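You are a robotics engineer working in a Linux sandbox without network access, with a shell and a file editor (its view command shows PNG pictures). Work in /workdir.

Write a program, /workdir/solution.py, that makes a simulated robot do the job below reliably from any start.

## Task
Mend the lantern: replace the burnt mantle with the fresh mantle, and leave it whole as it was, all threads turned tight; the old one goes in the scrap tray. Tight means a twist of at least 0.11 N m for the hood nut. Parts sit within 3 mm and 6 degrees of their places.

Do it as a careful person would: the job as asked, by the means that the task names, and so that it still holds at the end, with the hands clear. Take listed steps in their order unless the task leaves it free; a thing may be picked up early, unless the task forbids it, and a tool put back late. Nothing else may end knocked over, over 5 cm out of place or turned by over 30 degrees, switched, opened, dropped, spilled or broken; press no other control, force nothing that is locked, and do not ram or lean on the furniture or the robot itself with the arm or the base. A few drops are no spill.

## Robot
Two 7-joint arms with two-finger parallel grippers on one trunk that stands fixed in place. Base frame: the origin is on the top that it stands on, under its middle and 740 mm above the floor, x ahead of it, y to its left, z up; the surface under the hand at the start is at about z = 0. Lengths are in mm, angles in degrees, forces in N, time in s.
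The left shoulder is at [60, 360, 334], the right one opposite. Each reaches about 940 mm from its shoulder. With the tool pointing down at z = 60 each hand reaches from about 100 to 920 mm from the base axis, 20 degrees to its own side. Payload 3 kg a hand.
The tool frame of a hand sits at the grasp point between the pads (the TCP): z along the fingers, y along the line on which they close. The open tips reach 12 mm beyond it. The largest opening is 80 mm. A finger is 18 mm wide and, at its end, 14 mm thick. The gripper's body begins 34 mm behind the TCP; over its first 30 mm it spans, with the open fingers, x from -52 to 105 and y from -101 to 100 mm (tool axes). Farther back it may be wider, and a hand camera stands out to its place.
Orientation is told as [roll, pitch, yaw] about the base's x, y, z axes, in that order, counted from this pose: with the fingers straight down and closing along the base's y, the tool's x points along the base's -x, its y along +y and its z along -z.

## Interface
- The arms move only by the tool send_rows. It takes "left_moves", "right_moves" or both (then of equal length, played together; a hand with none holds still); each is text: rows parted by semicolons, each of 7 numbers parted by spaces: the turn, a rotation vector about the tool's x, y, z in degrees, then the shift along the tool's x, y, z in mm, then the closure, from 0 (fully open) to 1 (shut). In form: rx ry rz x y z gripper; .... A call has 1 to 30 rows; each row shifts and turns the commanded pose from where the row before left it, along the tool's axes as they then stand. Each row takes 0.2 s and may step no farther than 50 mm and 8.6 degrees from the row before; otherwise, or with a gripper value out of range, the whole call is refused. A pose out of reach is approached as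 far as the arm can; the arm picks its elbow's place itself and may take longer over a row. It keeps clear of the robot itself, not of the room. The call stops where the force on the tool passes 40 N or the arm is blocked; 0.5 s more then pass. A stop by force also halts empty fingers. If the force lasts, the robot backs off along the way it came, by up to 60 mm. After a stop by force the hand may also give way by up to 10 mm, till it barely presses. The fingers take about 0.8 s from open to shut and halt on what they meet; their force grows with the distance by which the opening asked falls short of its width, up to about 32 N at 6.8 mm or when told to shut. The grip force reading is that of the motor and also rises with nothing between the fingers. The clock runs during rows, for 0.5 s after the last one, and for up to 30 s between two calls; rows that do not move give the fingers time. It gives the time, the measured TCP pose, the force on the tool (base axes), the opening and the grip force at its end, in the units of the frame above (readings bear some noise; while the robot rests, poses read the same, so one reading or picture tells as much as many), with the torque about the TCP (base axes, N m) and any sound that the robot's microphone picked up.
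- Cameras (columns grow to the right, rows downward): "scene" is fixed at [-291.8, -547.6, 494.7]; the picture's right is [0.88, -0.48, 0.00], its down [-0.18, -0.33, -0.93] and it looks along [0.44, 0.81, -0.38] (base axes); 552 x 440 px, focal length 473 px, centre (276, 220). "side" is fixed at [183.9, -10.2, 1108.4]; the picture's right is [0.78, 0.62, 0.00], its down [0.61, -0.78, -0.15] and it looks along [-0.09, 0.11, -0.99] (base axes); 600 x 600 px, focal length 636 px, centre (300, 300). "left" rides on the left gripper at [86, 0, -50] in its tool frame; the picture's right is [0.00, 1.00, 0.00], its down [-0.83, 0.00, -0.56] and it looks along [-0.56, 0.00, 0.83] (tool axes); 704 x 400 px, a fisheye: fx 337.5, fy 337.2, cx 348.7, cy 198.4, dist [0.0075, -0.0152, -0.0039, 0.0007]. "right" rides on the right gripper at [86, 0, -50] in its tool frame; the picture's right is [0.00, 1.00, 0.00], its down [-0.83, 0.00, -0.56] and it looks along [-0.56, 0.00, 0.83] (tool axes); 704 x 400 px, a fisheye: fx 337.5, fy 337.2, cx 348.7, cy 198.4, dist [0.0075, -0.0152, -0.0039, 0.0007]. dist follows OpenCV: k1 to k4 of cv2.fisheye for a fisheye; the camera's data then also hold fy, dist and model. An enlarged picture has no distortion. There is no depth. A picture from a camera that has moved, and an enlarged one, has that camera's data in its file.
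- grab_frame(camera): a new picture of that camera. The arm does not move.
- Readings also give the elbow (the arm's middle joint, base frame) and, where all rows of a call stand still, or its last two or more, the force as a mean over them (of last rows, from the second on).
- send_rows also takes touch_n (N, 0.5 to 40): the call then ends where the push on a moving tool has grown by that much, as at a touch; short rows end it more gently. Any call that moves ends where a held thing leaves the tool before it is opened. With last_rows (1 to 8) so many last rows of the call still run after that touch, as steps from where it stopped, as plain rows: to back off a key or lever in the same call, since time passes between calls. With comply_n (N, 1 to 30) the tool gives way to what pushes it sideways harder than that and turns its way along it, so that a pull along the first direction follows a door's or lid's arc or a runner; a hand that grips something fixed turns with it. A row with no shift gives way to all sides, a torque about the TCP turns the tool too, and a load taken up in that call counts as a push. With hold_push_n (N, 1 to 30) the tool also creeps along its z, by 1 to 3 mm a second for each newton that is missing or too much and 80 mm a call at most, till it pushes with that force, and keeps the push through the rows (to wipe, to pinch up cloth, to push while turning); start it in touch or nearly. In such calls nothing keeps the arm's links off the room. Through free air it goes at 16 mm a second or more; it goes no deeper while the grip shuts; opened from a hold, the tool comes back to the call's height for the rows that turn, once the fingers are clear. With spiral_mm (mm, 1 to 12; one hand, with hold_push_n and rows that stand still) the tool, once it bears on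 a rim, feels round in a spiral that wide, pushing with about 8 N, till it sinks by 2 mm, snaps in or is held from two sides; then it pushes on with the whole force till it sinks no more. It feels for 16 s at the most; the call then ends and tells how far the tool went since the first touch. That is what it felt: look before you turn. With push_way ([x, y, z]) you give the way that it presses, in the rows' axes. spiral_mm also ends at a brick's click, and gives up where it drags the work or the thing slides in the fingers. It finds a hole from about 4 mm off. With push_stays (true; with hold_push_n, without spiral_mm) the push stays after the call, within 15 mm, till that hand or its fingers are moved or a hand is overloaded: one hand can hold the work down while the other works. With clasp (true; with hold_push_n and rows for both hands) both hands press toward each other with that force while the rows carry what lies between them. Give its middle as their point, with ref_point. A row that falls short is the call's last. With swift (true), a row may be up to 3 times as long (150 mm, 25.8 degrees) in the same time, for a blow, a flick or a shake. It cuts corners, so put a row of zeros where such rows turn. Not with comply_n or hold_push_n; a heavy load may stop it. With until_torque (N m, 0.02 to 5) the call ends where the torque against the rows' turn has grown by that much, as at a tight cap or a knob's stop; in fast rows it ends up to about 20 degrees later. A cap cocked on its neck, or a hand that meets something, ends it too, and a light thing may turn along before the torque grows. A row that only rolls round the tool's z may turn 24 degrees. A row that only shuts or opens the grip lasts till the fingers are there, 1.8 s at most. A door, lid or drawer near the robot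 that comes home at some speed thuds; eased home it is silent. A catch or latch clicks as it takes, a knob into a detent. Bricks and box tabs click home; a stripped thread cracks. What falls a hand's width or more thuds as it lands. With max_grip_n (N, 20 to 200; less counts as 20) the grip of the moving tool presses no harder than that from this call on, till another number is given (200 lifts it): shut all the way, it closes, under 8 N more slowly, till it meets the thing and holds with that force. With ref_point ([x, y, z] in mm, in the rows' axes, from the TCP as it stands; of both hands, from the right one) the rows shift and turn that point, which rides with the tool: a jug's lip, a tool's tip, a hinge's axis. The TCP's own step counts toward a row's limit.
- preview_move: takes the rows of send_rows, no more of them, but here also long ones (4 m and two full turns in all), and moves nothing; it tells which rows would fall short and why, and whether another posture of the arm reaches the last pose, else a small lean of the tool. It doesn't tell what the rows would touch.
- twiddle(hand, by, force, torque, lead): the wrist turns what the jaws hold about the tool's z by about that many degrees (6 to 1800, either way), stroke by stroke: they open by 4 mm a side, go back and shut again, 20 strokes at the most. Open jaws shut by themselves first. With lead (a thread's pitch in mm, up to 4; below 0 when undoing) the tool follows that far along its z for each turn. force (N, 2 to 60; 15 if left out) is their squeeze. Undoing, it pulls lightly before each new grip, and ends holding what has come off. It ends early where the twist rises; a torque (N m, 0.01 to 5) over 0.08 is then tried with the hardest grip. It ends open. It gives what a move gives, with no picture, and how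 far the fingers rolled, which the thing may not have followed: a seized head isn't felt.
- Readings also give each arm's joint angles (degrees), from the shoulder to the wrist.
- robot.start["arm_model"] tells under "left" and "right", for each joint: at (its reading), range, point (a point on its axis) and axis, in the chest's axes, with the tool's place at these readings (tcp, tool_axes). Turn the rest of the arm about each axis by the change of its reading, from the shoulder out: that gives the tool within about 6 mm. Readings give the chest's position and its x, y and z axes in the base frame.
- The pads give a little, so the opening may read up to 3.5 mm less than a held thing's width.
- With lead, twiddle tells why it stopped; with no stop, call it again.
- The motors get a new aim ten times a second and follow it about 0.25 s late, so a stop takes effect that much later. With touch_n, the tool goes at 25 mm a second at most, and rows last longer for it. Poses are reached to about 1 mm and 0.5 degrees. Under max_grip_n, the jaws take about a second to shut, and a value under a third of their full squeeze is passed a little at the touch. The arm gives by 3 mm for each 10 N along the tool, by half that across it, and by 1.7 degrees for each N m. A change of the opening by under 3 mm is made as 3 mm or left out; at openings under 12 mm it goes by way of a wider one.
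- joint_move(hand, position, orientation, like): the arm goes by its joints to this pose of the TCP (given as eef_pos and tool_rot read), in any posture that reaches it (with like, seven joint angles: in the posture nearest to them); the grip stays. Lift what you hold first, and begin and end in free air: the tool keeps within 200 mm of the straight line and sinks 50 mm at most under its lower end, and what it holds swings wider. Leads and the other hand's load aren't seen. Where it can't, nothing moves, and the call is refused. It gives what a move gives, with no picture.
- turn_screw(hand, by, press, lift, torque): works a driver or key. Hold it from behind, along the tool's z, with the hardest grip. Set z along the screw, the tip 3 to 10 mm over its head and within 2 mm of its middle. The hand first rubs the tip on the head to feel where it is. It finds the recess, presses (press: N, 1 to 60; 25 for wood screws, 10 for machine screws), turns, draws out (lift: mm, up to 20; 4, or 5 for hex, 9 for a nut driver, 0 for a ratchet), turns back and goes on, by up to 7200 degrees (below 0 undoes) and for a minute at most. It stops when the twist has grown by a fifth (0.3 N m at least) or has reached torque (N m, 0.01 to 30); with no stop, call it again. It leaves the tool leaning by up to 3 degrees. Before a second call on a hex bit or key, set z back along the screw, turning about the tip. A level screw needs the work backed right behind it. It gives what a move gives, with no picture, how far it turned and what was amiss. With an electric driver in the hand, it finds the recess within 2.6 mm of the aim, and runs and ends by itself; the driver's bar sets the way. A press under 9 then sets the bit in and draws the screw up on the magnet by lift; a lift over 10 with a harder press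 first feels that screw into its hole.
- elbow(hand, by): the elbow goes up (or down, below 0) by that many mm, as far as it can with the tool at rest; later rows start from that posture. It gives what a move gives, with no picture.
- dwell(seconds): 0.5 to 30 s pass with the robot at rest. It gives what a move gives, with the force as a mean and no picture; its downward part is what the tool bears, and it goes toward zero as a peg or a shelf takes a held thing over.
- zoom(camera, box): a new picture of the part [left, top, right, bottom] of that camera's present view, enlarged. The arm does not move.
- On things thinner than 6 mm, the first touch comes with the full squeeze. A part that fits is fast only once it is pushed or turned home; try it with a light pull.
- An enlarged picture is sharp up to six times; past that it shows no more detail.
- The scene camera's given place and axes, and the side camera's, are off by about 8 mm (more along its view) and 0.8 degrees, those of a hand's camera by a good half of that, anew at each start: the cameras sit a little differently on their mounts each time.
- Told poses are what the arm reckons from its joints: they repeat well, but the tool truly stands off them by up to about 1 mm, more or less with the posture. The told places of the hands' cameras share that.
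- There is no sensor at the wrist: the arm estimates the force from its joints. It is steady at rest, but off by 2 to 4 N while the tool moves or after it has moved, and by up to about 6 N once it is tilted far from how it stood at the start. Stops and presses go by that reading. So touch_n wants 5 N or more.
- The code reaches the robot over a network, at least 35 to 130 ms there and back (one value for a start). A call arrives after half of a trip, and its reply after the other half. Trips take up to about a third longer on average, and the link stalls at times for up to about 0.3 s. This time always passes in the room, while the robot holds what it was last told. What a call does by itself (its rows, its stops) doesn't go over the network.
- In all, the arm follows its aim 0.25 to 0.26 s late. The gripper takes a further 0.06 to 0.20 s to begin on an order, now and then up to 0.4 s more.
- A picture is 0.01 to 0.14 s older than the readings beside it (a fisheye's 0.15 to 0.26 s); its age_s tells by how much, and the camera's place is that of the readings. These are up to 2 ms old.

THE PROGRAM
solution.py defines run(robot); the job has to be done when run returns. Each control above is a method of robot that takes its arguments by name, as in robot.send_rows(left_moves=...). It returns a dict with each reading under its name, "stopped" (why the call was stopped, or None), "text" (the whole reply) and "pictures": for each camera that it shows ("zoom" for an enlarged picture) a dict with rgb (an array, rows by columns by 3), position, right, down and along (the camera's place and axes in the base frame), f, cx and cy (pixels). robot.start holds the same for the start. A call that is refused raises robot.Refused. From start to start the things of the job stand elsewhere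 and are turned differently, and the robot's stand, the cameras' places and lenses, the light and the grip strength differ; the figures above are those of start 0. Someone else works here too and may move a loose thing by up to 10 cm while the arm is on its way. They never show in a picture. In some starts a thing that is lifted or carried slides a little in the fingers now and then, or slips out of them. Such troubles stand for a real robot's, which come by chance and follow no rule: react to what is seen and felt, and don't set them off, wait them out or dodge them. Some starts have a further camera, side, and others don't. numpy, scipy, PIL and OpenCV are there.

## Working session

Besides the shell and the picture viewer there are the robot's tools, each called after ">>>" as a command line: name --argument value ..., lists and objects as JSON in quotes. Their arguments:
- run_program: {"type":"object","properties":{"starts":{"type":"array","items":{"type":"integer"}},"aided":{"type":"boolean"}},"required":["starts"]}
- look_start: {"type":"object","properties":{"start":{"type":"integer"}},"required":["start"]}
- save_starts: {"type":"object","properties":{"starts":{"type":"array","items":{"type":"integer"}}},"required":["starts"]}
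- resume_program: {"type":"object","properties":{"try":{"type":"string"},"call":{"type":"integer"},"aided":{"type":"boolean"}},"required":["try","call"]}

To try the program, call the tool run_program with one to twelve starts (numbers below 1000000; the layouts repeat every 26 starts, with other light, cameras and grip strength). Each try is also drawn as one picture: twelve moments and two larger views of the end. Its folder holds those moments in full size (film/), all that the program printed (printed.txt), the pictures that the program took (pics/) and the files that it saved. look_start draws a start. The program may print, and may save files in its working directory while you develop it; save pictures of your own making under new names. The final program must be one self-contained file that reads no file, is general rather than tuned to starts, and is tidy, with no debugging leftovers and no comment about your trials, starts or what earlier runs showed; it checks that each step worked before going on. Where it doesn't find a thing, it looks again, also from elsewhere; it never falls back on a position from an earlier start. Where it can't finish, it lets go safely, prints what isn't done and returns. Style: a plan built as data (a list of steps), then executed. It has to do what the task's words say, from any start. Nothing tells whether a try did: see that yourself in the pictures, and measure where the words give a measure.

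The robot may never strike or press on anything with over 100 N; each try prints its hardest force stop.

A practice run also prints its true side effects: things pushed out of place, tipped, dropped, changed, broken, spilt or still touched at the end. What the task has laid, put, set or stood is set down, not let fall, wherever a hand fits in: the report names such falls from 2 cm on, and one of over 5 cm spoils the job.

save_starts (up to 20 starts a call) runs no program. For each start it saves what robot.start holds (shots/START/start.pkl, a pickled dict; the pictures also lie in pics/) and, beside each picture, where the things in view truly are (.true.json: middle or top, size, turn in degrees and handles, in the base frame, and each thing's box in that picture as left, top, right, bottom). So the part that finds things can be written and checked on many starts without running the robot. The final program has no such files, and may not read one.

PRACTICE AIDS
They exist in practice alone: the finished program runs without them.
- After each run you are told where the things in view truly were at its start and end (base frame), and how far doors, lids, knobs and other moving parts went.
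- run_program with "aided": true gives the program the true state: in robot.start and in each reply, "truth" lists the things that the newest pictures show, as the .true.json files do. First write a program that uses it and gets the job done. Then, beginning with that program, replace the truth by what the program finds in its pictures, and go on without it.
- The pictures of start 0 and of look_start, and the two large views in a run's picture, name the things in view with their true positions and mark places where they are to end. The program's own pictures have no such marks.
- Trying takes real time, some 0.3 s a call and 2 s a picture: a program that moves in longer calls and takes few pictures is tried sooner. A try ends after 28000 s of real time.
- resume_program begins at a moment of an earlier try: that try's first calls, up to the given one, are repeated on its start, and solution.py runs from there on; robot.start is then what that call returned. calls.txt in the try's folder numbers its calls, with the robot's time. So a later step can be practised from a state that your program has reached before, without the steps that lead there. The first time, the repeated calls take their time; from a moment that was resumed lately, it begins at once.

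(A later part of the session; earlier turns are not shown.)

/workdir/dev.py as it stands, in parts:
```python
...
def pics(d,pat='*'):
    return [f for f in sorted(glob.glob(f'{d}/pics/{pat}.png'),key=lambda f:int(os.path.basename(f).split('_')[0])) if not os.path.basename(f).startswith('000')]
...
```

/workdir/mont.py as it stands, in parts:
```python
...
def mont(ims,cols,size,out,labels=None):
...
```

```bash
cd /workdir; cat src/g_hand.py src/h_find.py
```

```text
# ---------------------------------------------------------------------------- driving a hand

class Hand:
    """One arm with its gripper and camera. `readings` is shared by both hands."""

    def __init__(self, robot, readings, name):
        self.robot, self.readings, self.name = robot, readings, name
        self.arm = Arm(robot.start, name)
        self.lens = robot.start["pictures"][name]
        self.told_camera = self.tool.undone() @ told_pose(self.lens)
        self.camera_error = AS_IT_IS
        self.closure = 0.0

    def read(self, what):
        return np.array(self.readings[f"{self.name}_{what}"], float)

    @property
    def tool(self):
        return Pose(self.read("eef_pos"), Rotation.from_euler("xyz", self.read("tool_rot"), degrees=True).as_matrix()
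                    @ FINGERS_DOWN)

    @property
    def posture(self):
        return self.read("joint angles")

    @property
    def holding(self):
        return self.closure == 1 and self.read("grip_width") > 3

    def call(self, control, **arguments):
        try:
            reply = getattr(self.robot, control)(**arguments)
        except self.robot.Refused as refusal:
            raise Setback(f"{control} was refused: {refusal}") from None
        self.readings.update(reply)
        return reply

    def rows(self, targets, stride, swing):
        rows, at = [], self.tool
        for target in targets:
            for step in steps_between(at, target, stride, swing):
                change, at = at.undone() @ step, step
                rows.append([*turn_vector(change.frame), *change.place, self.closure])
        return rows

    def moves(self, rows):
        return {f"{self.name}_moves": ";".join(" ".join(f"{value:.3f}" for value in row) for row in rows)}

    def send(self, rows, **options):
        """Runs the rows; tells whether they ended at a touch that was asked for."""
        for first in range(0, len(rows), 30):
            reply = self.call("send_rows", **self.moves(rows[first:first + 30]), **options)
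            if "touch_n" in options and "as was asked" in (reply["stopped"] or ""):
                return True
            if reply["stopped"] or "out of reach" in reply["text"]:
                raise Setback(f"the {self.name} arm stopped: {reply['stopped'] or 'out of reach'}")
        return False

    def move(self, *targets, stride=30, **options):
        """Goes in straight lines through the tool poses, halting at each."""
        return any(self.send(self.rows([target], stride, 7), **options) for target in targets)

    def roll(self, angle, **options):
        count = int(np.ceil(abs(angle) / 24))
        self.send([[0, 0, angle / count, 0, 0, 0, self.closure]] * count, **options)

    def can_move(self, *targets):
        reply = self.call("preview_move", **self.moves(self.rows(targets, 400, 90)))
        return "every row is in reach" in reply["text"]

    def open(self, width):
        self.closure = 1 - min(width, 80) / 80
        self.send([[0] * 6 + [self.closure]])

    def shut(self, force=20):
        self.closure = 1
        self.send([[0] * 6 + [1]], max_grip_n=force)

    def swing(self, posture):
        """Goes to a posture by the joints, in pieces short enough to keep to the straight way."""
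        count = int(np.abs(posture - self.posture)[:6].max() / 55) + 1
        for piece in np.linspace(self.posture, posture, count + 1)[1:]:
            tool = self.arm.tool(piece[None])[0]
            angles = Rotation.from_matrix(tool.frame @ FINGERS_DOWN).as_euler("xyz", degrees=True)
            reply = self.call("joint_move", hand=self.name, position=tool.place.tolist(), orientation=angles.tolist(),
                              like=piece.tolist())
            if reply["stopped"] or np.abs(self.posture - piece).max() > 25:
                raise Setback(f"the {self.name} arm did not get to its posture: {reply['stopped']}")

    def view(self, picture):
        return View(picture, told_pose(picture) @ self.camera_error)

    def look(self):
        return self.view(self.call("grab_frame", camera=self.name)["pictures"][self.name])

    def zoom(self, points, margin):
        """An enlarged picture that takes in the points and so many mm around them."""
        whole = View(self.lens, self.tool @ self.told_camera @ self.camera_error)
        pixels = whole.project(points)
        middle = np.clip((pixels.min(0) + pixels.max(0)) / 2, 20, whole.size - 20)
        half = max(np.ptp(pixels, axis=0).max() / 2 + margin * whole.pixels_per_mm(points.mean(0)), 30)
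        box = np.clip([middle - half, middle + half], 0, whole.size).astype(int).ravel()
        return self.view(self.call("zoom", camera=self.name, box=box.tolist())["pictures"]["zoom"])


class Crew:
    """The two hands: one works while the other rests out of the way."""

    def __init__(self, robot):
        readings = dict(robot.start)
        self.hands = [Hand(robot, readings, name) for name in ("left", "right")]
        self.world = World([hand.arm for hand in self.hands])

    def other(self, hand):
        return self.hands[hand is self.hands[0]]

    def rest(self, hand):
        return hand.arm.rest(self.world.poses.get(LANTERN, upright(MIDDLE)).place)

    def planner(self, hand, part=None):
        return Planner(self.world, hand.arm, self.other(hand).arm, self.rest(self.other(hand)), part)

    def offers(self, routes_by, part=None, hands=None):
        """The best routes that `routes_by(planner)` gives for the hands, as (hand, route)."""
        offers = [(hand, route) for hand in hands or self.hands for route in routes_by(self.planner(hand, part))[:6]]

        def cost(offer):
            hand, route = offer
            change = np.abs(route.posture - hand.posture).max()
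            return route.cost + change / 400 + 0.5 * (np.abs(hand.posture - self.rest(hand)).max() < 30)

        return sorted(offers, key=cost)

    def travel(self, hand, posture):
        other = self.other(hand)
        planner = Planner(self.world, hand.arm, other.arm, other.posture)
        stops = planner.way(hand.posture, posture, self.rest(hand))
        for stop in stops:
            hand.swing(stop)
        return bool(stops)

    def retire(self, hand):
        if np.abs(hand.posture - self.rest(hand)).max() > 6 and not self.travel(hand, self.rest(hand)):
            raise Setback(f"the {hand.name} arm finds no way to its rest")

    def approach(self, offers, start, moves=lambda route: []):
        """Brings the empty hand of the first offer that works to `start(route)`, ready for `moves(route)`."""
        for hand, route in offers:
            self.retire(self.other(hand))
            posture = route.posture[None]
            for tool in steps_between(hand.arm.tool(posture), in_a_row([start(route)]), 20, 10):
                posture, _ = hand.arm.follow(posture, tool)
            if self.travel(hand, posture[0]) and (not moves(route) or hand.can_move(*moves(route))):
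                return hand, route
        raise Setback("neither arm finds a clear way")

    def stand_at(self, tools, hands=None):
        """Brings a hand to one of these tool poses."""
        offers = self.offers(lambda planner: planner.stands(tools), hands=hands)
        return self.approach(offers, lambda route: route.source)[0]


# ---------------------------------------------------------------------------- finding things

LOOKOUTS = [(230, 0, 440), (330, 220, 440), (330, -220, 440)]
MORE_LOOKOUTS = [(150, 130, 440), (150, -130, 440), (400, 0, 440)]
GOOD_FIT = 0.3
STANDING = np.array([2, 2, 0.6, 0, 0, 0])      # how far off things may well be: along and about x, y, z
RESTING = np.array([2, 2, 0.6, 0, 0, 4])
ASKEW = np.array([2, 2, 4, 5, 5, 0])
HELD = np.array([2.5, 0.4, 2.5, 0.5, 4, 0])    # in the tool's axes


def looking_at(point, headings, tilts, distances, asides=(0,)):
    """Tool poses that stand back from a point along the fingers, and to one side."""
    headings, tilts, distances, asides = grid(headings, tilts, distances, asides).T
    frames = tool_frame(headings, tilts)
    return Pose(point - distances[:, None] * frames[..., 2] + asides[:, None] * frames[..., 1], frames)


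class Finder:
    """Keeps the world's poses up to date by looking."""

    def __init__(self, crew):
        self.crew, self.world = crew, crew.world

    def sight(self, hand, thing, pose, freedom=None, reach=16):
        """The pose of a thing that is near this one, from an enlarged picture, with the score of the fit."""
        shape = self.world.shape_of(thing)
        if freedom is None:
            level = abs(pose.axis[2]) > 0.99 and not isinstance(shape, Panel)
            freedom = ASKEW if on_lantern(pose) else STANDING if level else RESTING
        view = hand.zoom(pose.carry(shape.outline(pose.local(hand.tool.place))[0]), reach + 5)
        return refine(view, shape, slide(view, shape, pose, reach, 2)[0], freedom)

    def confirm(self, hand, thing):
        """Looks at a thing where it was last seen, and notes its pose."""
        thing = LANTERN if thing in self.world.stack else thing
        pose, score = self.sight(hand, thing, self.world.poses[thing])
        if score < GOOD_FIT:
            raise Setback(f"the {thing.name} is not where it was expected")
        self.world.poses[thing] = pose

    def hold_on(self, hand, part, hold):
        """The tool's pose in the axes of the part that it holds, as it is seen now."""
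        expected = hand.tool @ hold.undone()
        view = hand.zoom(expected.carry(part.rims), 10)
        for looseness in (1, 3):
            pose, score = refine(view, part.shape, expected, HELD * looseness, hand.tool.frame,
                                 (looseness, 0.8, 0.4, 0.25))
            if score > GOOD_FIT:
                return pose.undone() @ hand.tool
        raise Setback(f"the {part.name} is not seen in the fingers")

    def nut_rise(self, hand):
        """How far the nut stands above its seat."""
        stack = self.world.stack
        last = stack.pop(NUT)
        try:
            self.confirm(hand, LANTERN)
        finally:
            stack[NUT] = last
        seat = self.world.poses[LANTERN].shifted(NUT.seat * UP)
        view, rises = hand.zoom(seat.carry(NUT.rims), 15), np.arange(-1.5, 9, 0.1)
        scores = view.agreement(NUT.shape.outline(seat.local(view.camera.place)), seat.shifted(np.outer(rises, UP)), 0.4)
        if scores.max() < 0.6 * GOOD_FIT:
            raise Setback("the nut is not seen on the rod")
        stack[NUT] = NUT.seat + rises[np.argmax(scores)]
        return stack[NUT] - NUT.seat

    def proposals(self, wide, view, thing, places, step):
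        """The few poses at these places that fit a picture best; colours are taken from the wide one."""
        shape, found = self.world.shape_of(thing), []
        if thing.colour:
            low, high = np.array(thing.colour).T
            fitting = ((wide.colours > low) & (wide.colours < high)).all(2).astype(np.float32)
            share = sample(cv2.blur(fitting, (11, 11)), wide.project(places + 0.6 * shape.height * UP))
            places = places[share > 0.25]
        tiles = places[:, :2] // 120
        for tile in np.unique(tiles, axis=0):
            here, tries = places[(tiles == tile).all(1)], []
            for attitude in thing.attitudes:
                outline = shape.outline(attitude.shifted(here.mean(0)).local(view.camera.place))
                scores = view.agreement([half[::len(half) // 100 + 1] for half in outline], attitude.shifted(here), 0.5 * step)
                tries.append((scores.max(), attitude.shifted(here[np.argmax(scores)])))
            found.append(max(tries, key=lambda one: one[0]))
        return [pose for score, pose in sorted(found, key=lambda one: -one[0])[:3] if score > 0.6 * GOOD_FIT]

    def candidates(self, hand, wide, thing, closely):
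        """Poses that a thing may have, the likeliest first."""
        if thing in self.world.poses:
            yield self.world.poses[thing]
        bare = wide.shows_bare(MAP_CELLS)
        near_table = distances(bare) < (30 if thing is LEAFLET else 90)
        if thing is LEAFLET:
            yield from self.proposals(wide, wide, thing, MAP_CELLS[::2, ::2][(near_table & ~bare)[::2, ::2]], 10)
        elif thing in (LANTERN, TRAY, BLOCK):
            yield from self.proposals(wide, wide, thing, MAP_CELLS[near_table & ~bare], CELL)
        elif not closely:
            yield from self.proposals(wide, wide, thing, self.world.supported(MAP_CELLS[near_table & ~bare]), CELL)
        else:
            for middle in hand.tool.place * [1, 1, 0] + grid((-50, 170), (0, -220, 220), [0]) - [50, 0, 0]:
                places = middle + grid(range(-110, 111, 4), range(-110, 111, 4), [0])
                places = self.world.supported(places[on_map(near_table, places)])
                if len(places):
                    yield from self.proposals(wide, hand.zoom(places, 40), thing, places, 4)

    def search(self, hand, wide, thing, closely=False):
        """Looks for a thing from where the hand is, and notes its pose."""
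        for guess in self.candidates(hand, wide, thing, closely):
            if wide.shows(wide.project(guess.place)):
                pose, score = self.sight(hand, thing, guess, reach=10)
                if score > GOOD_FIT:
                    self.world.poses[thing] = pose
                    return True
        return False

    def go_to(self, lookout):
        hand = self.crew.stand_at(looking_at(np.array(lookout), (165, 180, 195), (22, 30), [0]))
        return hand, hand.look()

    def survey(self, things):
        """Charts the bare table and looks for these things."""
        bare, missing = np.zeros_like(self.world.bare), list(things)
        for lookout in LOOKOUTS:
            hand, wide = self.go_to(lookout)
            bare |= wide.shows_bare(MAP_CELLS)
            missing = [thing for thing in missing if not self.search(hand, wide, thing)]
        for thing in missing:
            self.world.poses.pop(thing, None)
        self.world.chart(bare)

    def on_the_lantern(self, part):
        """Looks whether a part that was lost has come to rest on the lantern."""
        seat = self.world.seat(part)
        hand = self.crew.stand_at(looking_at(seat.place * [1, 1, 0] + 235 * UP, range(0, 360, 20), [0], [60]))
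        pose, score = self.sight(hand, part, seat, reach=6)
        if score > GOOD_FIT:
            self.world.poses[part] = pose
        return score > GOOD_FIT

    def need(self, thing):
        """Makes sure that a thing's pose is known, looking from ever more places."""
        if thing in self.world.poses or thing in self.world.stack:
            return
        if thing in (*PARTS, FRESH) and self.on_the_lantern(thing):
            return
        for lookout in LOOKOUTS + MORE_LOOKOUTS:
            if self.search(*self.go_to(lookout), thing, closely=True):
                return
        raise Setback(f"the {thing.name} was not found")

    def calibrate(self, hand):
        """Finds how the hand's camera sits, from how the lantern seems to shift between viewpoints."""
        shape, sightings = self.world.shape_of(LANTERN), []
        top = self.world.poses[LANTERN].shifted(205 * UP)
        outward = heading_of(hand.arm.base - top.place)
        for turned, tilt, distance, aside in ((0, 35, 130, 0), (-60, 35, 75, 35), (-60, 0, 75, 0), (60, 0, 75, 0),
                                              (60, 35, 75, -35), (0, 15, 75, 0)):
            headings = outward + turned + np.array([-30, -15, 0, 15, 30])
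            tools = looking_at(top.place, headings, [tilt], [distance], [aside])
            offers = self.crew.offers(lambda planner: planner.stands(tools), hands=[hand])
            if offers:
                self.crew.approach(offers, lambda route: route.source)
                pose, score = self.sight(hand, LANTERN, self.world.poses[LANTERN], STANDING + [0, 0, 3, 0, 0, 0])
                told = hand.tool @ hand.told_camera
                if score > GOOD_FIT:
                    sightings.append((told, (told @ hand.camera_error).undone() @ pose.shifted(205 * UP)))
        if len(sightings) < 3:
            raise Setback("the lantern was not seen often enough")
        told, seen = (in_a_row(poses) for poses in zip(*sightings))

        def misses(x):
            cameras = told @ Pose(x[:3], turn(x[3:6]))
            places = (cameras @ seen).place
            rays, miss = unit(places - cameras.place), places - [x[6], x[7], 205]
            miss = miss - 0.6 * rays * (miss * rays).sum(1, keepdims=True)
            return np.r_[miss.ravel() / 0.5, x[:3] / 4, x[3:6] / 0.35]

        fit = optimize.least_squares(misses, np.r_[np.zeros(6), top.place[:2]], loss="soft_l1")
        if np.abs(fit.fun).max() > 6:
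            raise Setback("the sightings of the lantern do not agree")
        hand.camera_error = Pose(fit.x[:3], turn(fit.x[3:6]))
        self.world.poses[LANTERN] = upright([*fit.x[6:], 0])
```

```bash
cd /workdir; cat src/i_job.py; cat dev.py t9.py p.sh lay.py mont.py
```

```text
# ---------------------------------------------------------------------------- the job

NUDGES = np.r_[np.zeros((2, 3)), 1.2 * compass(np.arange(0, 360, 90)), 2.2 * compass(np.arange(45, 405, 60))]
PUSH = 11                     # N down on the nut while it is turned; this keeps the lantern from turning along
TIGHT = 0.14                  # N m over the free-running twist


class Job:
    """The steps of the plan. Each goes by what is known of the world, so that it can be tried again."""

    def __init__(self, robot):
        self.crew = Crew(robot)
        self.world, self.finder = self.crew.world, Finder(self.crew)
        self.lantern_shift = np.zeros(3)

    # ------------------------------------------------------------------------ where parts may go

    def spots(self, part, pose):
        """Poses on the table for a part that keeps the attitude of `pose`, with their costs."""
        world, lying = self.world, abs(pose.axis[2]) < 0.5
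        attitude = part.lying if lying else AS_IT_IS if pose.axis[2] > 0 else part.reversed
        goals = spread(world.free_spots(part), turned_round(attitude, 30))
        costs = (norm(goals.place - world.poses[LANTERN].place) + norm(goals.place - MIDDLE)) / 500
        for thing in {TRAY, FRESH}.intersection(world.poses) - {part}:
            costs += 2 * np.exp(-(norm(goals.place - world.poses[thing].place) / 130) ** 2)
        return goals, costs

    def seats(self, part):
        """Poses on the lantern; a part that came from it goes back the same way round, if it can."""
        goals = spread(self.world.seat(part).place[None], turned_round(AS_IT_IS, 10))
        return goals, (angle_between(AS_IT_IS, goals) > 1) * float(part in PARTS)

    def tray_places(self, _part):
        tray = self.world.poses[TRAY]
        goals = spread(tray.carry(grid((-22, 0, 22), (-12, 0, 12), (TRAY_FLOOR, TRAY_FLOOR + 8))), turned_round(AS_IT_IS, 10))
        return goals, norm(goals.place - tray.place) / 100 + 0.7 * (goals.place[:, 2] > TRAY_FLOOR + 4)

    def offers(self, part, goals, costs):
        source = self.world.pose_of(part)
        either_end = part.two_ended and abs(source.axis[2]) < 0.5
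        sources = in_a_row([source, source @ part.reversed][:1 + either_end])
        tilts = part.tilts if on_lantern(source) or on_lantern(goals).any() else ANY_TILT
        return self.crew.offers(lambda planner: planner.carries(planner.grasps(sources, tilts), goals, costs), part)

    # ------------------------------------------------------------------------ carrying

    def take(self, part, offers, moves):
        """Looks at a part from close by and grasps it. Gives nothing if it was too far off for the route."""
        believed = self.world.pose_of(part)
        hand, route = self.crew.approach(offers, lambda r: r.back_from(r.source), lambda r: [r.source @ r.hold, *moves(r)])
        hand.open(route.opening)
        self.finder.confirm(hand, part)
        seen = self.world.pose_of(part)
        if norm(seen.place - believed.place) > 5 or angle_between(seen, believed) > 6:
            return None, None
        route.source = seen @ believed.undone() @ route.source
        hand.move(route.back_from(route.source))
        if hand.move(route.source @ route.hold, stride=5, touch_n=8):
            raise Setback(f"the fingers met something on their way to the {part.name}")
        return hand, route

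    def carry(self, part, offers):
        """Takes a part along one of the routes; tells whether it got as far as grasping it."""
        hand, route = self.take(part, offers, lambda r: [r.over(r.source), r.before(r.goal), r.over(r.goal), r.goal @ r.hold])
        if hand is None:
            return False
        hand.shut()
        self.world.stack.pop(part, None)
        self.world.poses.pop(part, None)
        try:
            if abs(hand.read("grip_width") - part.width) > 6:
                hand.open(route.opening)
                raise Setback(f"the fingers did not close on the {part.name}")
            self.deliver(hand, part, route)
        except Setback:
            if hand.holding:
                self.set_aside(hand, part, route)
            raise
        return True

    def deliver(self, hand, part, route):
        world, onto_lantern = self.world, on_lantern(route.goal)
        hand.move(route.over(route.source), stride=12)
        hand.move(route.before(route.goal), stride=25)
        target = LANTERN if onto_lantern else TRAY if world.inside(TRAY, route.goal.place) else None
        if target:
            believed = world.poses[target]
            self.finder.confirm(hand, target)
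            route.goal = world.poses[target] @ believed.undone() @ route.goal
        hand.move(route.over(route.goal), stride=20)
        self.lower(hand, part, route)
        hand.open(route.opening)
        hand.move(route.back_from(route.goal), stride=12)
        world.poses[part] = route.goal if onto_lantern else route.goal.shifted(
            -TRAY_FLOOR * 2 * UP * (target is TRAY and route.goal.place[2] > 2 * TRAY_FLOOR))
        self.finder.confirm(hand, part)
        if onto_lantern:
            if norm(world.poses[part].place - route.goal.place) > 3 or world.poses[part].axis[2] < 0.996:
                raise Setback(f"the {part.name} does not sit in its place")
            world.stack[part] = part.seat + part.thread
            del world.poses[part]

    def lower(self, hand, part, route):
        """Lowers the held part till it rests at the goal, feeling round for the way if it catches."""
        onto_lantern = on_lantern(route.goal)
        for nudge in NUDGES if onto_lantern else NUDGES[:2]:
            route.hold = self.finder.hold_on(hand, part, route.hold)
            down = (route.goal @ route.hold).shifted(nudge)
            height = hand.tool.place[2] - down.place[2]
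            hand.move(down.shifted(height * UP), *([] if onto_lantern else [down.shifted(min(height, 45) * UP)]))
            hand.move(down.shifted(-1.2 * UP), stride=2.5, touch_n=6)
            if hand.tool.place[2] - down.place[2] < 2:
                return
            hand.move(hand.tool.shifted(6 * UP))
        raise Setback(f"the {part.name} does not go down to its place")

    def set_aside(self, hand, part, route):
        """Puts a part that is still held on a free spot."""
        self.world.bare &= norm(MAP_CELLS - route.goal.place) > 60
        source = hand.tool @ route.hold.undone()
        held = Route(hand.posture[None], in_a_row([source]), in_a_row([route.hold]), np.array([route.opening]),
                     in_a_row([source]), np.zeros(1), np.zeros(1))
        for attitude in (source, AS_IT_IS, part.lying):
            for other in self.crew.planner(hand, part).carries(held, *self.spots(part, attitude))[:1]:
                return self.deliver(hand, part, other)

    def bring(self, part, goals):
        """Carries a part to one of the `goals(part)`, by way of a roomier spot if need be."""
        for _ in range(5):
            offers = self.offers(part, *goals(part))
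            if not offers:
                self.bring_out(part)
            elif self.carry(part, offers):
                return
        raise Setback(f"no way was found for the {part.name}")

    def bring_out(self, part):
        """Moves a part to a roomier spot, or else the lantern away from it."""
        offers = self.offers(part, *self.spots(part, self.world.pose_of(part)))
        if offers:
            self.carry(part, offers)
            return
        place, home = self.world.pose_of(part).place * [1, 1, 0], self.world.poses[LANTERN].place
        shifts = np.concatenate([length * compass(np.arange(0, 360, 15)) for length in (45, 80, 120)])
        shifts = shifts[unit(shifts) @ unit(home - place) > 0.45]
        self.shift_lantern(shifts[np.argsort(-norm(home + shifts - place))], part)

    def shift_lantern(self, shifts, clear_of=None):
        """Moves the lantern just above the table, by the first of the shifts that has room."""
        world, home = self.world, self.world.poses[LANTERN]
        for shift in shifts:
            track = home.place * [1, 1, 0] + np.outer(np.linspace(0, 1, 9), shift)
            room = np.minimum(world.footprint_gaps(track, [LANTERN, clear_of, *world.stack]), world.uncharted.gaps(track))
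            if room.min() < min(102, room[0] - 1):
                continue

            def routes_by(planner):
                routes = planner.grasps(in_a_row([home]), LANTERN.tilts)
                routes = replace(routes, goal=routes.source.shifted(shift))
                return planner.sift(routes, [routes.goal @ routes.hold, routes.back_from(routes.goal)]).cheapest_first()

            offers = self.crew.offers(routes_by, LANTERN)
            if offers:
                break
        else:
            raise Setback("there is no room to move the lantern")
        hand, route = self.take(LANTERN, offers, lambda r: [r.goal @ r.hold])
        if hand:
            grasp = route.source @ route.hold
            hand.shut(200)
            try:
                hand.move(grasp.shifted(4 * UP), grasp.shifted(shift + 4 * UP), grasp.shifted(shift - 0.5 * UP), stride=6)
            finally:
                moved = (hand.tool.place - grasp.place) * [1, 1, 0]
                self.lantern_shift += moved
                world.poses[LANTERN] = world.poses[LANTERN].shifted(moved)
                hand.open(route.opening)
            hand.move(route.back_from(world.poses[LANTERN]), stride=12)
            self.finder.confirm(hand, LANTERN)

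    # ------------------------------------------------------------------------ turning the nut

    def face_nut(self):
        """Brings an open hand over the nut, with room for the strokes."""
        nut = in_a_row([self.world.pose_of(NUT)])
        offers = self.crew.offers(lambda planner: planner.twists(planner.grasps(nut, NUT.tilts)), NUT)
        hand, route = self.crew.approach(offers, lambda r: r.back_from(r.source), lambda r: [
            rolled(r.source @ r.hold, share * STROKE) for share in (0, -0.5, 0, 0.5)])
        hand.open(route.opening)
        return hand, route

    def strokes(self, hand, route, turns, twist):
        """Grips the nut again and again for `twist()` to turn it by a stroke, till that says it is done."""
        way, stack = np.sign(turns), self.world.stack
        hand.move(route.back_from(self.world.pose_of(NUT)))
        hand.roll(-way * STROKE / 2)
        for _ in range(int(np.ceil(abs(turns) * 360 / STROKE))):
            grasp = rolled(self.world.pose_of(NUT) @ route.hold, -way * STROKE / 2)
            hand.move(grasp, stride=12)
            hand.shut(200)
            if abs(hand.read("grip_width") - NUT.width) > 5:
                raise Setback("the fingers did not close on the nut")
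            done = twist()
            stack[NUT] = np.clip(stack[NUT] - way * STROKE / 360, NUT.seat, NUT.seat + NUT.thread)
            hand.open(route.opening)
            if done:
                break
            hand.roll(-way * STROKE)
        hand.move(hand.tool.shifted(LOOK_BACK * UP), stride=15)
        hand.move(route.back_from(self.world.pose_of(NUT)))
        return done

    # ------------------------------------------------------------------------ the steps

    def find_lantern(self):
        self.finder.survey([LANTERN])
        self.finder.need(LANTERN)

    def calibrate(self, name):
        self.finder.need(LANTERN)
        self.finder.calibrate(next(hand for hand in self.crew.hands if hand.name == name))

    def survey(self):
        self.finder.survey([thing for thing in (LANTERN, TRAY, BLOCK, LEAFLET, FRESH, *PARTS) if thing not in self.world.stack])
        self.finder.need(LANTERN)

    def clear_way(self, part):
        """Makes sure, while the table is still empty, that a part can be got onto the bare lantern."""
        self.finder.need(part)
        for _ in range(4):
            stack, self.world.stack = self.world.stack, {}
            offers = self.offers(part, *self.seats(part))
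            self.world.stack = stack
            if offers:
                return
            self.bring_out(part)
        raise Setback(f"no way was found for the {part.name}")

    def unscrew(self):
        hand, route = self.face_nut()
        rise = self.finder.nut_rise(hand)
        for _ in range(4):
            turns = NUT.thread - rise + 0.3 if rise < NUT.thread - 1 else 1.3
            self.strokes(hand, route, -turns, lambda: hand.roll(-STROKE, hold_push_n=PUSH))
            before, rise = rise, self.finder.nut_rise(hand)
            if min(before, rise) > NUT.thread - 1:
                return
        raise Setback("the nut does not come off its thread")

    def take_off(self, part):
        self.finder.need(part)
        if on_lantern(self.world.pose_of(part)):
            self.bring(part, lambda _: self.spots(part, AS_IT_IS))

    def scrap(self, part):
        self.finder.need(part)
        self.finder.need(TRAY)
        if not self.in_tray(part):
            self.bring(part, self.tray_places)
        if not self.in_tray(part):
            raise Setback(f"the {part.name} is not in the tray")

    def in_tray(self, part):
        pose = self.world.pose_of(part)
        return not on_lantern(pose) and self.world.inside(TRAY, pose.place + pose.axis * part.shape.height / 2)

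    def put_on(self, part):
        self.finder.need(part)
        if part not in self.world.stack:
            self.bring(part, self.seats)

    def tighten(self):
        hand, route = self.face_nut()
        rise, twists = self.finder.nut_rise(hand), []

        def feel():
            for _ in range(STROKE // 8):
                hand.roll(8, hold_push_n=PUSH)
                twists.append(-hand.read("moment") @ hand.tool.axis)
                if len(twists) >= 25:
                    free = np.median(twists[:-10])
                    if min(np.mean(twists[-10:-5]), np.mean(twists[-5:])) > free + TIGHT:
                        return True
            return False

        for _ in range(4):
            if rise > 2.4:
                self.strokes(hand, route, rise - 2, lambda: hand.roll(STROKE, hold_push_n=PUSH))
                rise = self.finder.nut_rise(hand)
        if rise > 2.4:
            raise Setback("the nut does not take to its thread")
        tight = self.strokes(hand, route, max(rise, 0) + 1.5, feel)
        if self.finder.nut_rise(hand) > 1.2 or not tight:
            raise Setback("the nut is not tight")

    def put_lantern_back(self):
        for _ in range(3):
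            if norm(self.lantern_shift) > 8:
                self.shift_lantern([-share * self.lantern_shift for share in (1, 0.8, 0.6)])

    def let_go(self):
        """Opens the hands, setting down first what they still hold, and draws them back from the work."""
        for hand in self.crew.hands:
            if hand.holding:
                hand.move(hand.tool.shifted((15 - hand.tool.place[2]) * UP), stride=3, touch_n=6)
            if hand.closure == 1:
                hand.open(hand.read("grip_width") + 12)
            if hand.tool.place[2] < 250:
                hand.move(hand.tool @ upright(-45 * UP), stride=10)

    def withdraw(self):
        for hand in sorted(self.crew.hands, key=lambda hand: hand.tool.place[2]):
            self.crew.retire(hand)


PLAN = [
    ("find the lantern", Job.find_lantern),
    ("calibrate the left camera", Job.calibrate, "left"),
    ("calibrate the right camera", Job.calibrate, "right"),
    ("find the other things", Job.survey),
    ("clear the way for the fresh mantle", Job.clear_way, FRESH),
    ("unscrew the nut", Job.unscrew),
    ("take off the nut", Job.take_off, NUT),
    ("take off the hood", Job.take_off, HOOD),
    ("take off the guard", Job.take_off, GUARD),
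    ("take off the globe", Job.take_off, GLOBE),
    ("put the burnt mantle in the scrap tray", Job.scrap, BURNT),
    ("put on the fresh mantle", Job.put_on, FRESH),
    ("put on the globe", Job.put_on, GLOBE),
    ("put on the guard", Job.put_on, GUARD),
    ("put on the hood", Job.put_on, HOOD),
    ("put on the nut", Job.put_on, NUT),
    ("tighten the nut", Job.tighten),
    ("put the lantern back where it stood", Job.put_lantern_back),
    ("withdraw the hands", Job.withdraw),
]
TRIES = 6


def attempt(action, *arguments):
    try:
        action(*arguments)
    except Setback as setback:
        print(f"  setback: {setback}")
        return False
    return True


def run(robot):
    job = Job(robot)
    for number, (what, step, *arguments) in enumerate(PLAN):
        print(what)
        for _ in range(TRIES):
            if attempt(step, job, *arguments):
                break
            attempt(job.let_go)
            attempt(job.survey)
        else:
            attempt(job.withdraw)
            print("not done:", "; ".join(entry[0] for entry in PLAN[number:]))
            return
    print("the lantern is mended")
import json,glob,cv2,numpy as np,os,pickle
def load(f):
    c=json.load(open(f[:-3]+'json')); c={k:(np.array(v,float) if isinstance(v,list) else v) for k,v in c.items()}
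    c['rgb']=cv2.imread(f)[...,::-1].copy(); return c
def pics(d,pat='*'):
    return [f for f in sorted(glob.glob(f'{d}/pics/{pat}.png'),key=lambda f:int(os.path.basename(f).split('_')[0])) if not os.path.basename(f).startswith('000')]
def source():
    g={}
    exec(compile(''.join(open(f).read() for f in sorted(glob.glob('/workdir/src/*.py'))),'sol','exec'),g); return g
def draw(view,shape,pose,scale=1.,gain=1.6,col=(0,0,255),im=None):
    if im is None: im=cv2.resize(np.clip(view.rgb[...,::-1]*gain,0,255).astype('u1'),None,fx=scale,fy=scale,interpolation=cv2.INTER_CUBIC)
    p,d=shape.outline(pose.local(view.camera.place))
    for u in view.project(pose.carry(p)):
        cv2.circle(im,tuple(int(x) for x in np.clip(((u+.5)*scale-.5)*8,-1e6,1e6)),10,col,-1,cv2.LINE_AA,3)
    return im
from dev import *
from lay import layout
from mont import mont
import time,sys
globals().update(source())
class R:
    class Refused(Exception): pass
ims=[]
for d in sorted(glob.glob('runs/018*'))[int(sys.argv[1]):int(sys.argv[2])]:
    s=int(d.split('start')[1]); T=layout(s); r=R(); r.start=pickle.load(open(f'shots/{s}/start.pkl','rb'))
    job=Job(r); F=job.finder; P=pics(d); out=[]
    for f,things in((P[0],(LANTERN,TRAY,BLOCK,FRESH,LEAFLET)),(P[1],(LEAFLET,))):
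      p=load(f); wide=View(p,told_pose(p)); im=None
      for th in things:
        t=time.time(); C=list(F.candidates(None,wide,th,False)); t=time.time()-t
        sh=job.world.shape_of(th)
        fits=[refine(wide,sh,c,RESTING*(3 if th is LEAFLET else 1)*[1,1,.3,1,1,1],blurs=(3,1.5)) for c in C]
        out.append('%s %.1fs '%(th.name[:5],t)+' '.join('(%d,%d:%.2f)'%(*q.place[:2],sc) for q,sc in fits))
        if fits:
            im=draw(wide,sh,fits[0][0],im=im)
            if th is BLOCK: job.world.poses[th]=fits[0][0]
      if im is not None: ims.append(im)
    print(s,' | '.join(out),flush=True)
mont(ims,2,(704,400),sys.argv[3])
(OMP_NUM_THREADS=1 python3 $1 0 1 2 3 4 5 6 7 8 9 10 11 12 > v/p1.txt 2>&1 &  OMP_NUM_THREADS=1 python3 $1 13 14 15 16 17 18 19 20 21 22 23 24 25 > v/p2.txt 2>&1; wait); cat v/p1.txt v/p2.txt
import json,glob,pickle,numpy as np
def layout(s):
    T={}
    for f in sorted(glob.glob(f'/workdir/shots/{s}/pics/*.true.json')):
        for t in json.load(open(f))['things']: T[t['name']]=t
    try: T.update(json.load(open(f'/workdir/runs/018_start{s}/truth.json')))
    except Exception: pass
    return T
if __name__=='__main__':
    for s in range(26):
        T=layout(s); st=pickle.load(open(f'shots/{s}/start.pkl','rb'))
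        def g(n):
            t=T.get(n)
            if not t: return '-'
            c=t.get('centre') or t['top']
            return '(%d,%d,%d y%d t%d)'%(*c,t['yaw'],t.get('tilt',0))
        print(s,'L',g('hood nut'),'M',g('fresh mantle'),'T',g('scrap tray inside'),'B',g('mantle block'),'F',g('leaflet'),'hands',np.round(st['left_eef_pos']).astype(int),np.round(st['right_eef_pos']).astype(int))
import pickle,sys,cv2,numpy as np
def mont(ims,cols,size,out,labels=None):
    rows=(len(ims)+cols-1)//cols
    W,H=size
    o=np.zeros((rows*H,cols*W,3),np.uint8)
    for i,im in enumerate(ims):
        s=min(W/im.shape[1],H/im.shape[0])
        r=cv2.resize(im,None,fx=s,fy=s,interpolation=cv2.INTER_AREA if s<1 else cv2.INTER_CUBIC)[:H,:W].copy()
        if labels: cv2.putText(r,str(labels[i]),(5,20),0,0.7,(0,255,255),2)
        o[i//cols*H:i//cols*H+r.shape[0],i%cols*W:i%cols*W+r.shape[1]]=r
    cv2.imwrite(out,o)
if __name__=='__main__':
    cam=sys.argv[1]; ss=[int(x) for x in sys.argv[2:]]
    ims=[pickle.load(open(f'shots/{s}/start.pkl','rb'))['pictures'][cam]['rgb'][...,::-1] for s in ss]
    mont(ims,3,(600,600) if cam=='side' else (552,440),f'v/m_{cam}_{ss[0]}.png',ss)
```

View /workdir/start0/pics/000_scene.png

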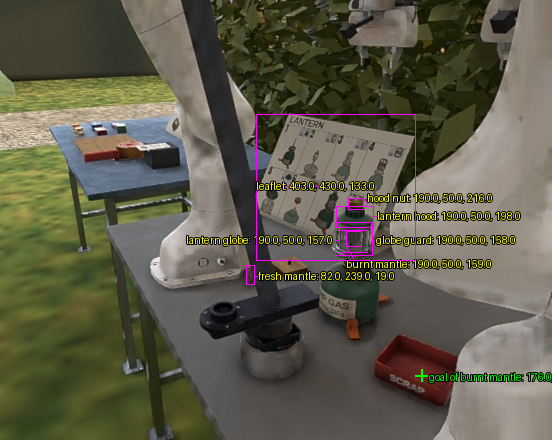

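```bash
cd /workdir; ls runs/018_start0 runs/018_start0/pics; cat runs/018_start0/truth.json | head -c 2500; echo; python3 - <<'E'
from dev import *
from mont import mont
ims=[]
for s in (0,2,4,5,8,12):
    P=pics(f'runs/018_start{s}')
    ims.append(cv2.imread(P[0]))
mont(ims,2,(704,400),'v/a.png',[0,2,4,5,8,12])
E
python3 lay.py
```

```text
runs/018_start0:
calls.txt
film
film.png
pics
printed.txt
solution.py
truth.json

runs/018_start0/pics:
000_left.json
000_left.png
000_right.json
000_right.png
000_scene.json
000_scene.png
000_side.json
000_side.png
003_right.json
003_right.png
006_right.json
006_right.png
008_right.json
008_right.png
012_left.json
012_left.png
014_left.json
014_left.png
016_left.json
016_left.png
{"fresh mantle": {"name": "fresh mantle", "centre": [82.0, 239.0, 19.0], "size": [25.0, 24.0, 38.0], "yaw": 140.0, "tilt": 0, "foot_top_z": [0.0, 38.0]}, "lantern globe": {"name": "lantern globe", "centre": [190.0, 50.0, 157.0], "size": [48.0, 47.0, 55.0], "yaw": -90.0, "tilt": 0, "foot_top_z": [129.0, 184.0]}, "globe guard": {"name": "globe guard", "centre": [190.0, 50.0, 158.0], "size": [60.0, 59.0, 58.0], "yaw": -90.0, "tilt": 0, "foot_top_z": [129.0, 187.0]}, "lantern hood": {"name": "lantern hood", "centre": [190.0, 50.0, 198.0], "size": [64.0, 64.0, 22.0], "yaw": -90.0, "tilt": 0, "foot_top_z": [187.0, 209.0]}, "hood nut": {"name": "hood nut", "centre": [190.0, 50.0, 216.0], "size": [25.0, 25.0, 14.0], "yaw": -90.0, "tilt": 0, "foot_top_z": [209.0, 223.0]}, "burnt mantle": {"name": "burnt mantle", "centre": [190.0, 50.0, 159.0], "size": [25.0, 24.0, 38.0], "yaw": -90.0, "tilt": 0, "foot_top_z": [140.0, 178.0]}, "scrap tray inside": {"name": "scrap tray inside", "top": [176.0, -145.0, 4.0], "size": [100.0, 80.0], "yaw": -67.0}, "lantern base": {"name":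 "lantern base", "centre": [209.0, 50.0, 113.0], "size": [168.0, 146.0, 225.0], "yaw": -90.0, "tilt": 0, "foot_top_z": [0.0, 225.0]}, "leaflet": {"name": "leaflet", "centre": [403.0, 430.0, 133.0], "size": [420.0, 193.0, 265.0], "yaw": -77.0, "tilt": 0, "foot_top_z": [0.0, 265.0]}, "scrap tray": {"name": "scrap tray", "centre": [176.0, -145.0, 15.0], "size": [110.0, 90.0, 30.0], "yaw": -67.0, "tilt": 0, "foot_top_z": [0.0, 30.0]}}
0 L (190,50,216 y-90 t0) M (82,239,19 y140 t0) T (176,-145,4 y-67 t0) B - F (403,430,133 y-77 t0) hands [477 352 424] [485 -27 438]
1 L (190,50,216 y-90 t0) M (223,303,19 y158 t0) T (241,-202,4 y-79 t0) B - F (556,349,133 y-79 t0) hands [448 352 432] [524 -96 427]
2 L (190,150,216 y-90 t0) M (205,295,12 y-25 t90) T (182,-43,4 y-96 t0) B (224,347,13 y-114 t0) F (473,413,133 y-105 t0) hands [384 518 390] [485   2 429]
3 L (190,50,216 y-90 t0) M (233,333,19 y-22 t0) T (75,-184,4 y-102 t0) B - F (494,376,133 y-98 t0) hands [442 334 474] [407 -51 453]
4 L (170,113,216 y-135 t0) M (124,184,19 y54 t0) T (93,-116,4 y-145 t0) B (304,262,13 y-135 t0) F (549,77,133 y-132 t0) hands [377 573 445] [484  38 407]
5 L (160,-100,216 y90 t0) M (217,-249,19 y-59 t0) T (164,156,4 y64 t0) B - F - hands [484 -36 402] [ 345 -501  415]
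6 L (240,-150,216 y-90 t0) M (223,131,19 y150 t0) T (242,-403,4 y-54 t0) B (230,50,13 y-90 t0) F (559,19,133 y-79 t0) hands [485 -21 487] [ 414 -451  405]
7 L (190,150,216 y-90 t0) M (90,174,19 y-29 t0) T (207,-72,4 y-54 t0) B - F (458,515,133 y-97 t0) hands [344 439 486] [530  24 470]
8 L (110,-150,216 y90 t0) M (199,-296,31 y-108 t0) T (171,101,4 y119 t0) B - F - hands [408 -44 450] [ 461 -509  435]
9 L (160,-200,216 y90 t0) M (228,-469,19 y72 t0) T (136,2,4 y88 t0) B - F - hands [484 -41 442] [ 347 -411  470]
10 L (190,-150,216 y-90 t0) M (139,139,19 y123 t0) T (282,-407,4 y-58 t0) B (180,50,13 y-90 t0) F (559,97,133 y-93 t0) hands [483 -48 418] [ 345 -501  389]
11 L (190,50,216 y-90 t0) M (249,262,19 y-177 t0) T (200,-231,4 y-65 t0) B - F (452,374,133 y-98 t0) hands [468 372 456] [ 644 -105  459]
12 L (140,0,216 y-90 t0) M (153,254,19 y-5 t0) T (20,-195,4 y-110 t0) B - F (552,199,133 y-91 t0) hands [584 232 461] [ 452 -360  389]
13 L (190,50,216 y-90 t0) M (289,180,19 y94 t0) T (281,-178,4 y-106 t0) B - F (580,280,133 y-96 t0) hands [534 302 454] [476 -90 460]
14 L (160,0,216 y90 t0) M (243,-217,19 y-72 t0) T (185,201,4 y104 t0) B - F - hands [484 175 480] [ 694 -360  390]
15 L (190,-50,216 y-90 t0) M (232,66,19 y-45 t0) T (265,-231,4 y-99 t0) B - F (551,234,133 y-82 t0) hands [529  38 394] [ 393 -285  408]
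16 L (190,150,216 y-90 t0) M (188,304,19 y-175 t0) T (171,-72,4 y-119 t0) B - F (445,446,133 y-98 t0) hands [394 437 458] [552  16 388]
17 L (190,50,216 y-90 t0) M (209,302,19 y-16 t0) T (211,-204,4 y-65 t0) B - F (540,210,133 y-81 t0) hands [420 304 400] [ 661 -167  384]
18 L (240,200,216 y-90 t0) M (299,343,19 y46 t0) T (143,-46,4 y-54 t0) B (230,400,13 y-90 t0) F (440,604,133 y-101 t0) hands [390 491 410] [484  31 384]
19 L (254,170,216 y45 t0) M (164,35,12 y-34 t90) T (409,302,4 y34 t0) B - F - hands [370 562 487] [483  47 396]
20 L (240,-150,216 y-90 t0) M (163,80,19 y17 t0) T (262,-330,4 y-120 t0) B - F (581,114,133 y-85 t0) hands [477 -89 415] [ 339 -518  386]
21 L (190,150,216 y-90 t0) M (230,273,19 y-39 t0) T (161,-96,4 y-58 t0) B - F (467,426,133 y-95 t0) hands [322 479 488] [485   6 447]
22 L (160,-100,216 y90 t0) M (128,-215,19 y-42 t0) T (159,93,4 y70 t0) B - F - hands [482 -60 408] [ 460 -484  392]
23 L (240,-200,216 y-90 t0) M (153,-96,19 y123 t0) T (305,-433,4 y-60 t0) B - F (567,12,133 y-82 t0) hands [551 -22 397] [ 413 -477  406]
24 L (240,200,216 y-90 t0) M (276,337,19 y143 t0) T (134,-41,4 y-64 t0) B - F (502,506,133 y-86 t0) hands [441 544 391] [477  87 382]
25 L (160,-100,216 y90 t0) M (333,-167,12 y176 t90) T (169,85,4 y79 t0) B - F - hands [406 -58 475] [ 457 -480  442]
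```

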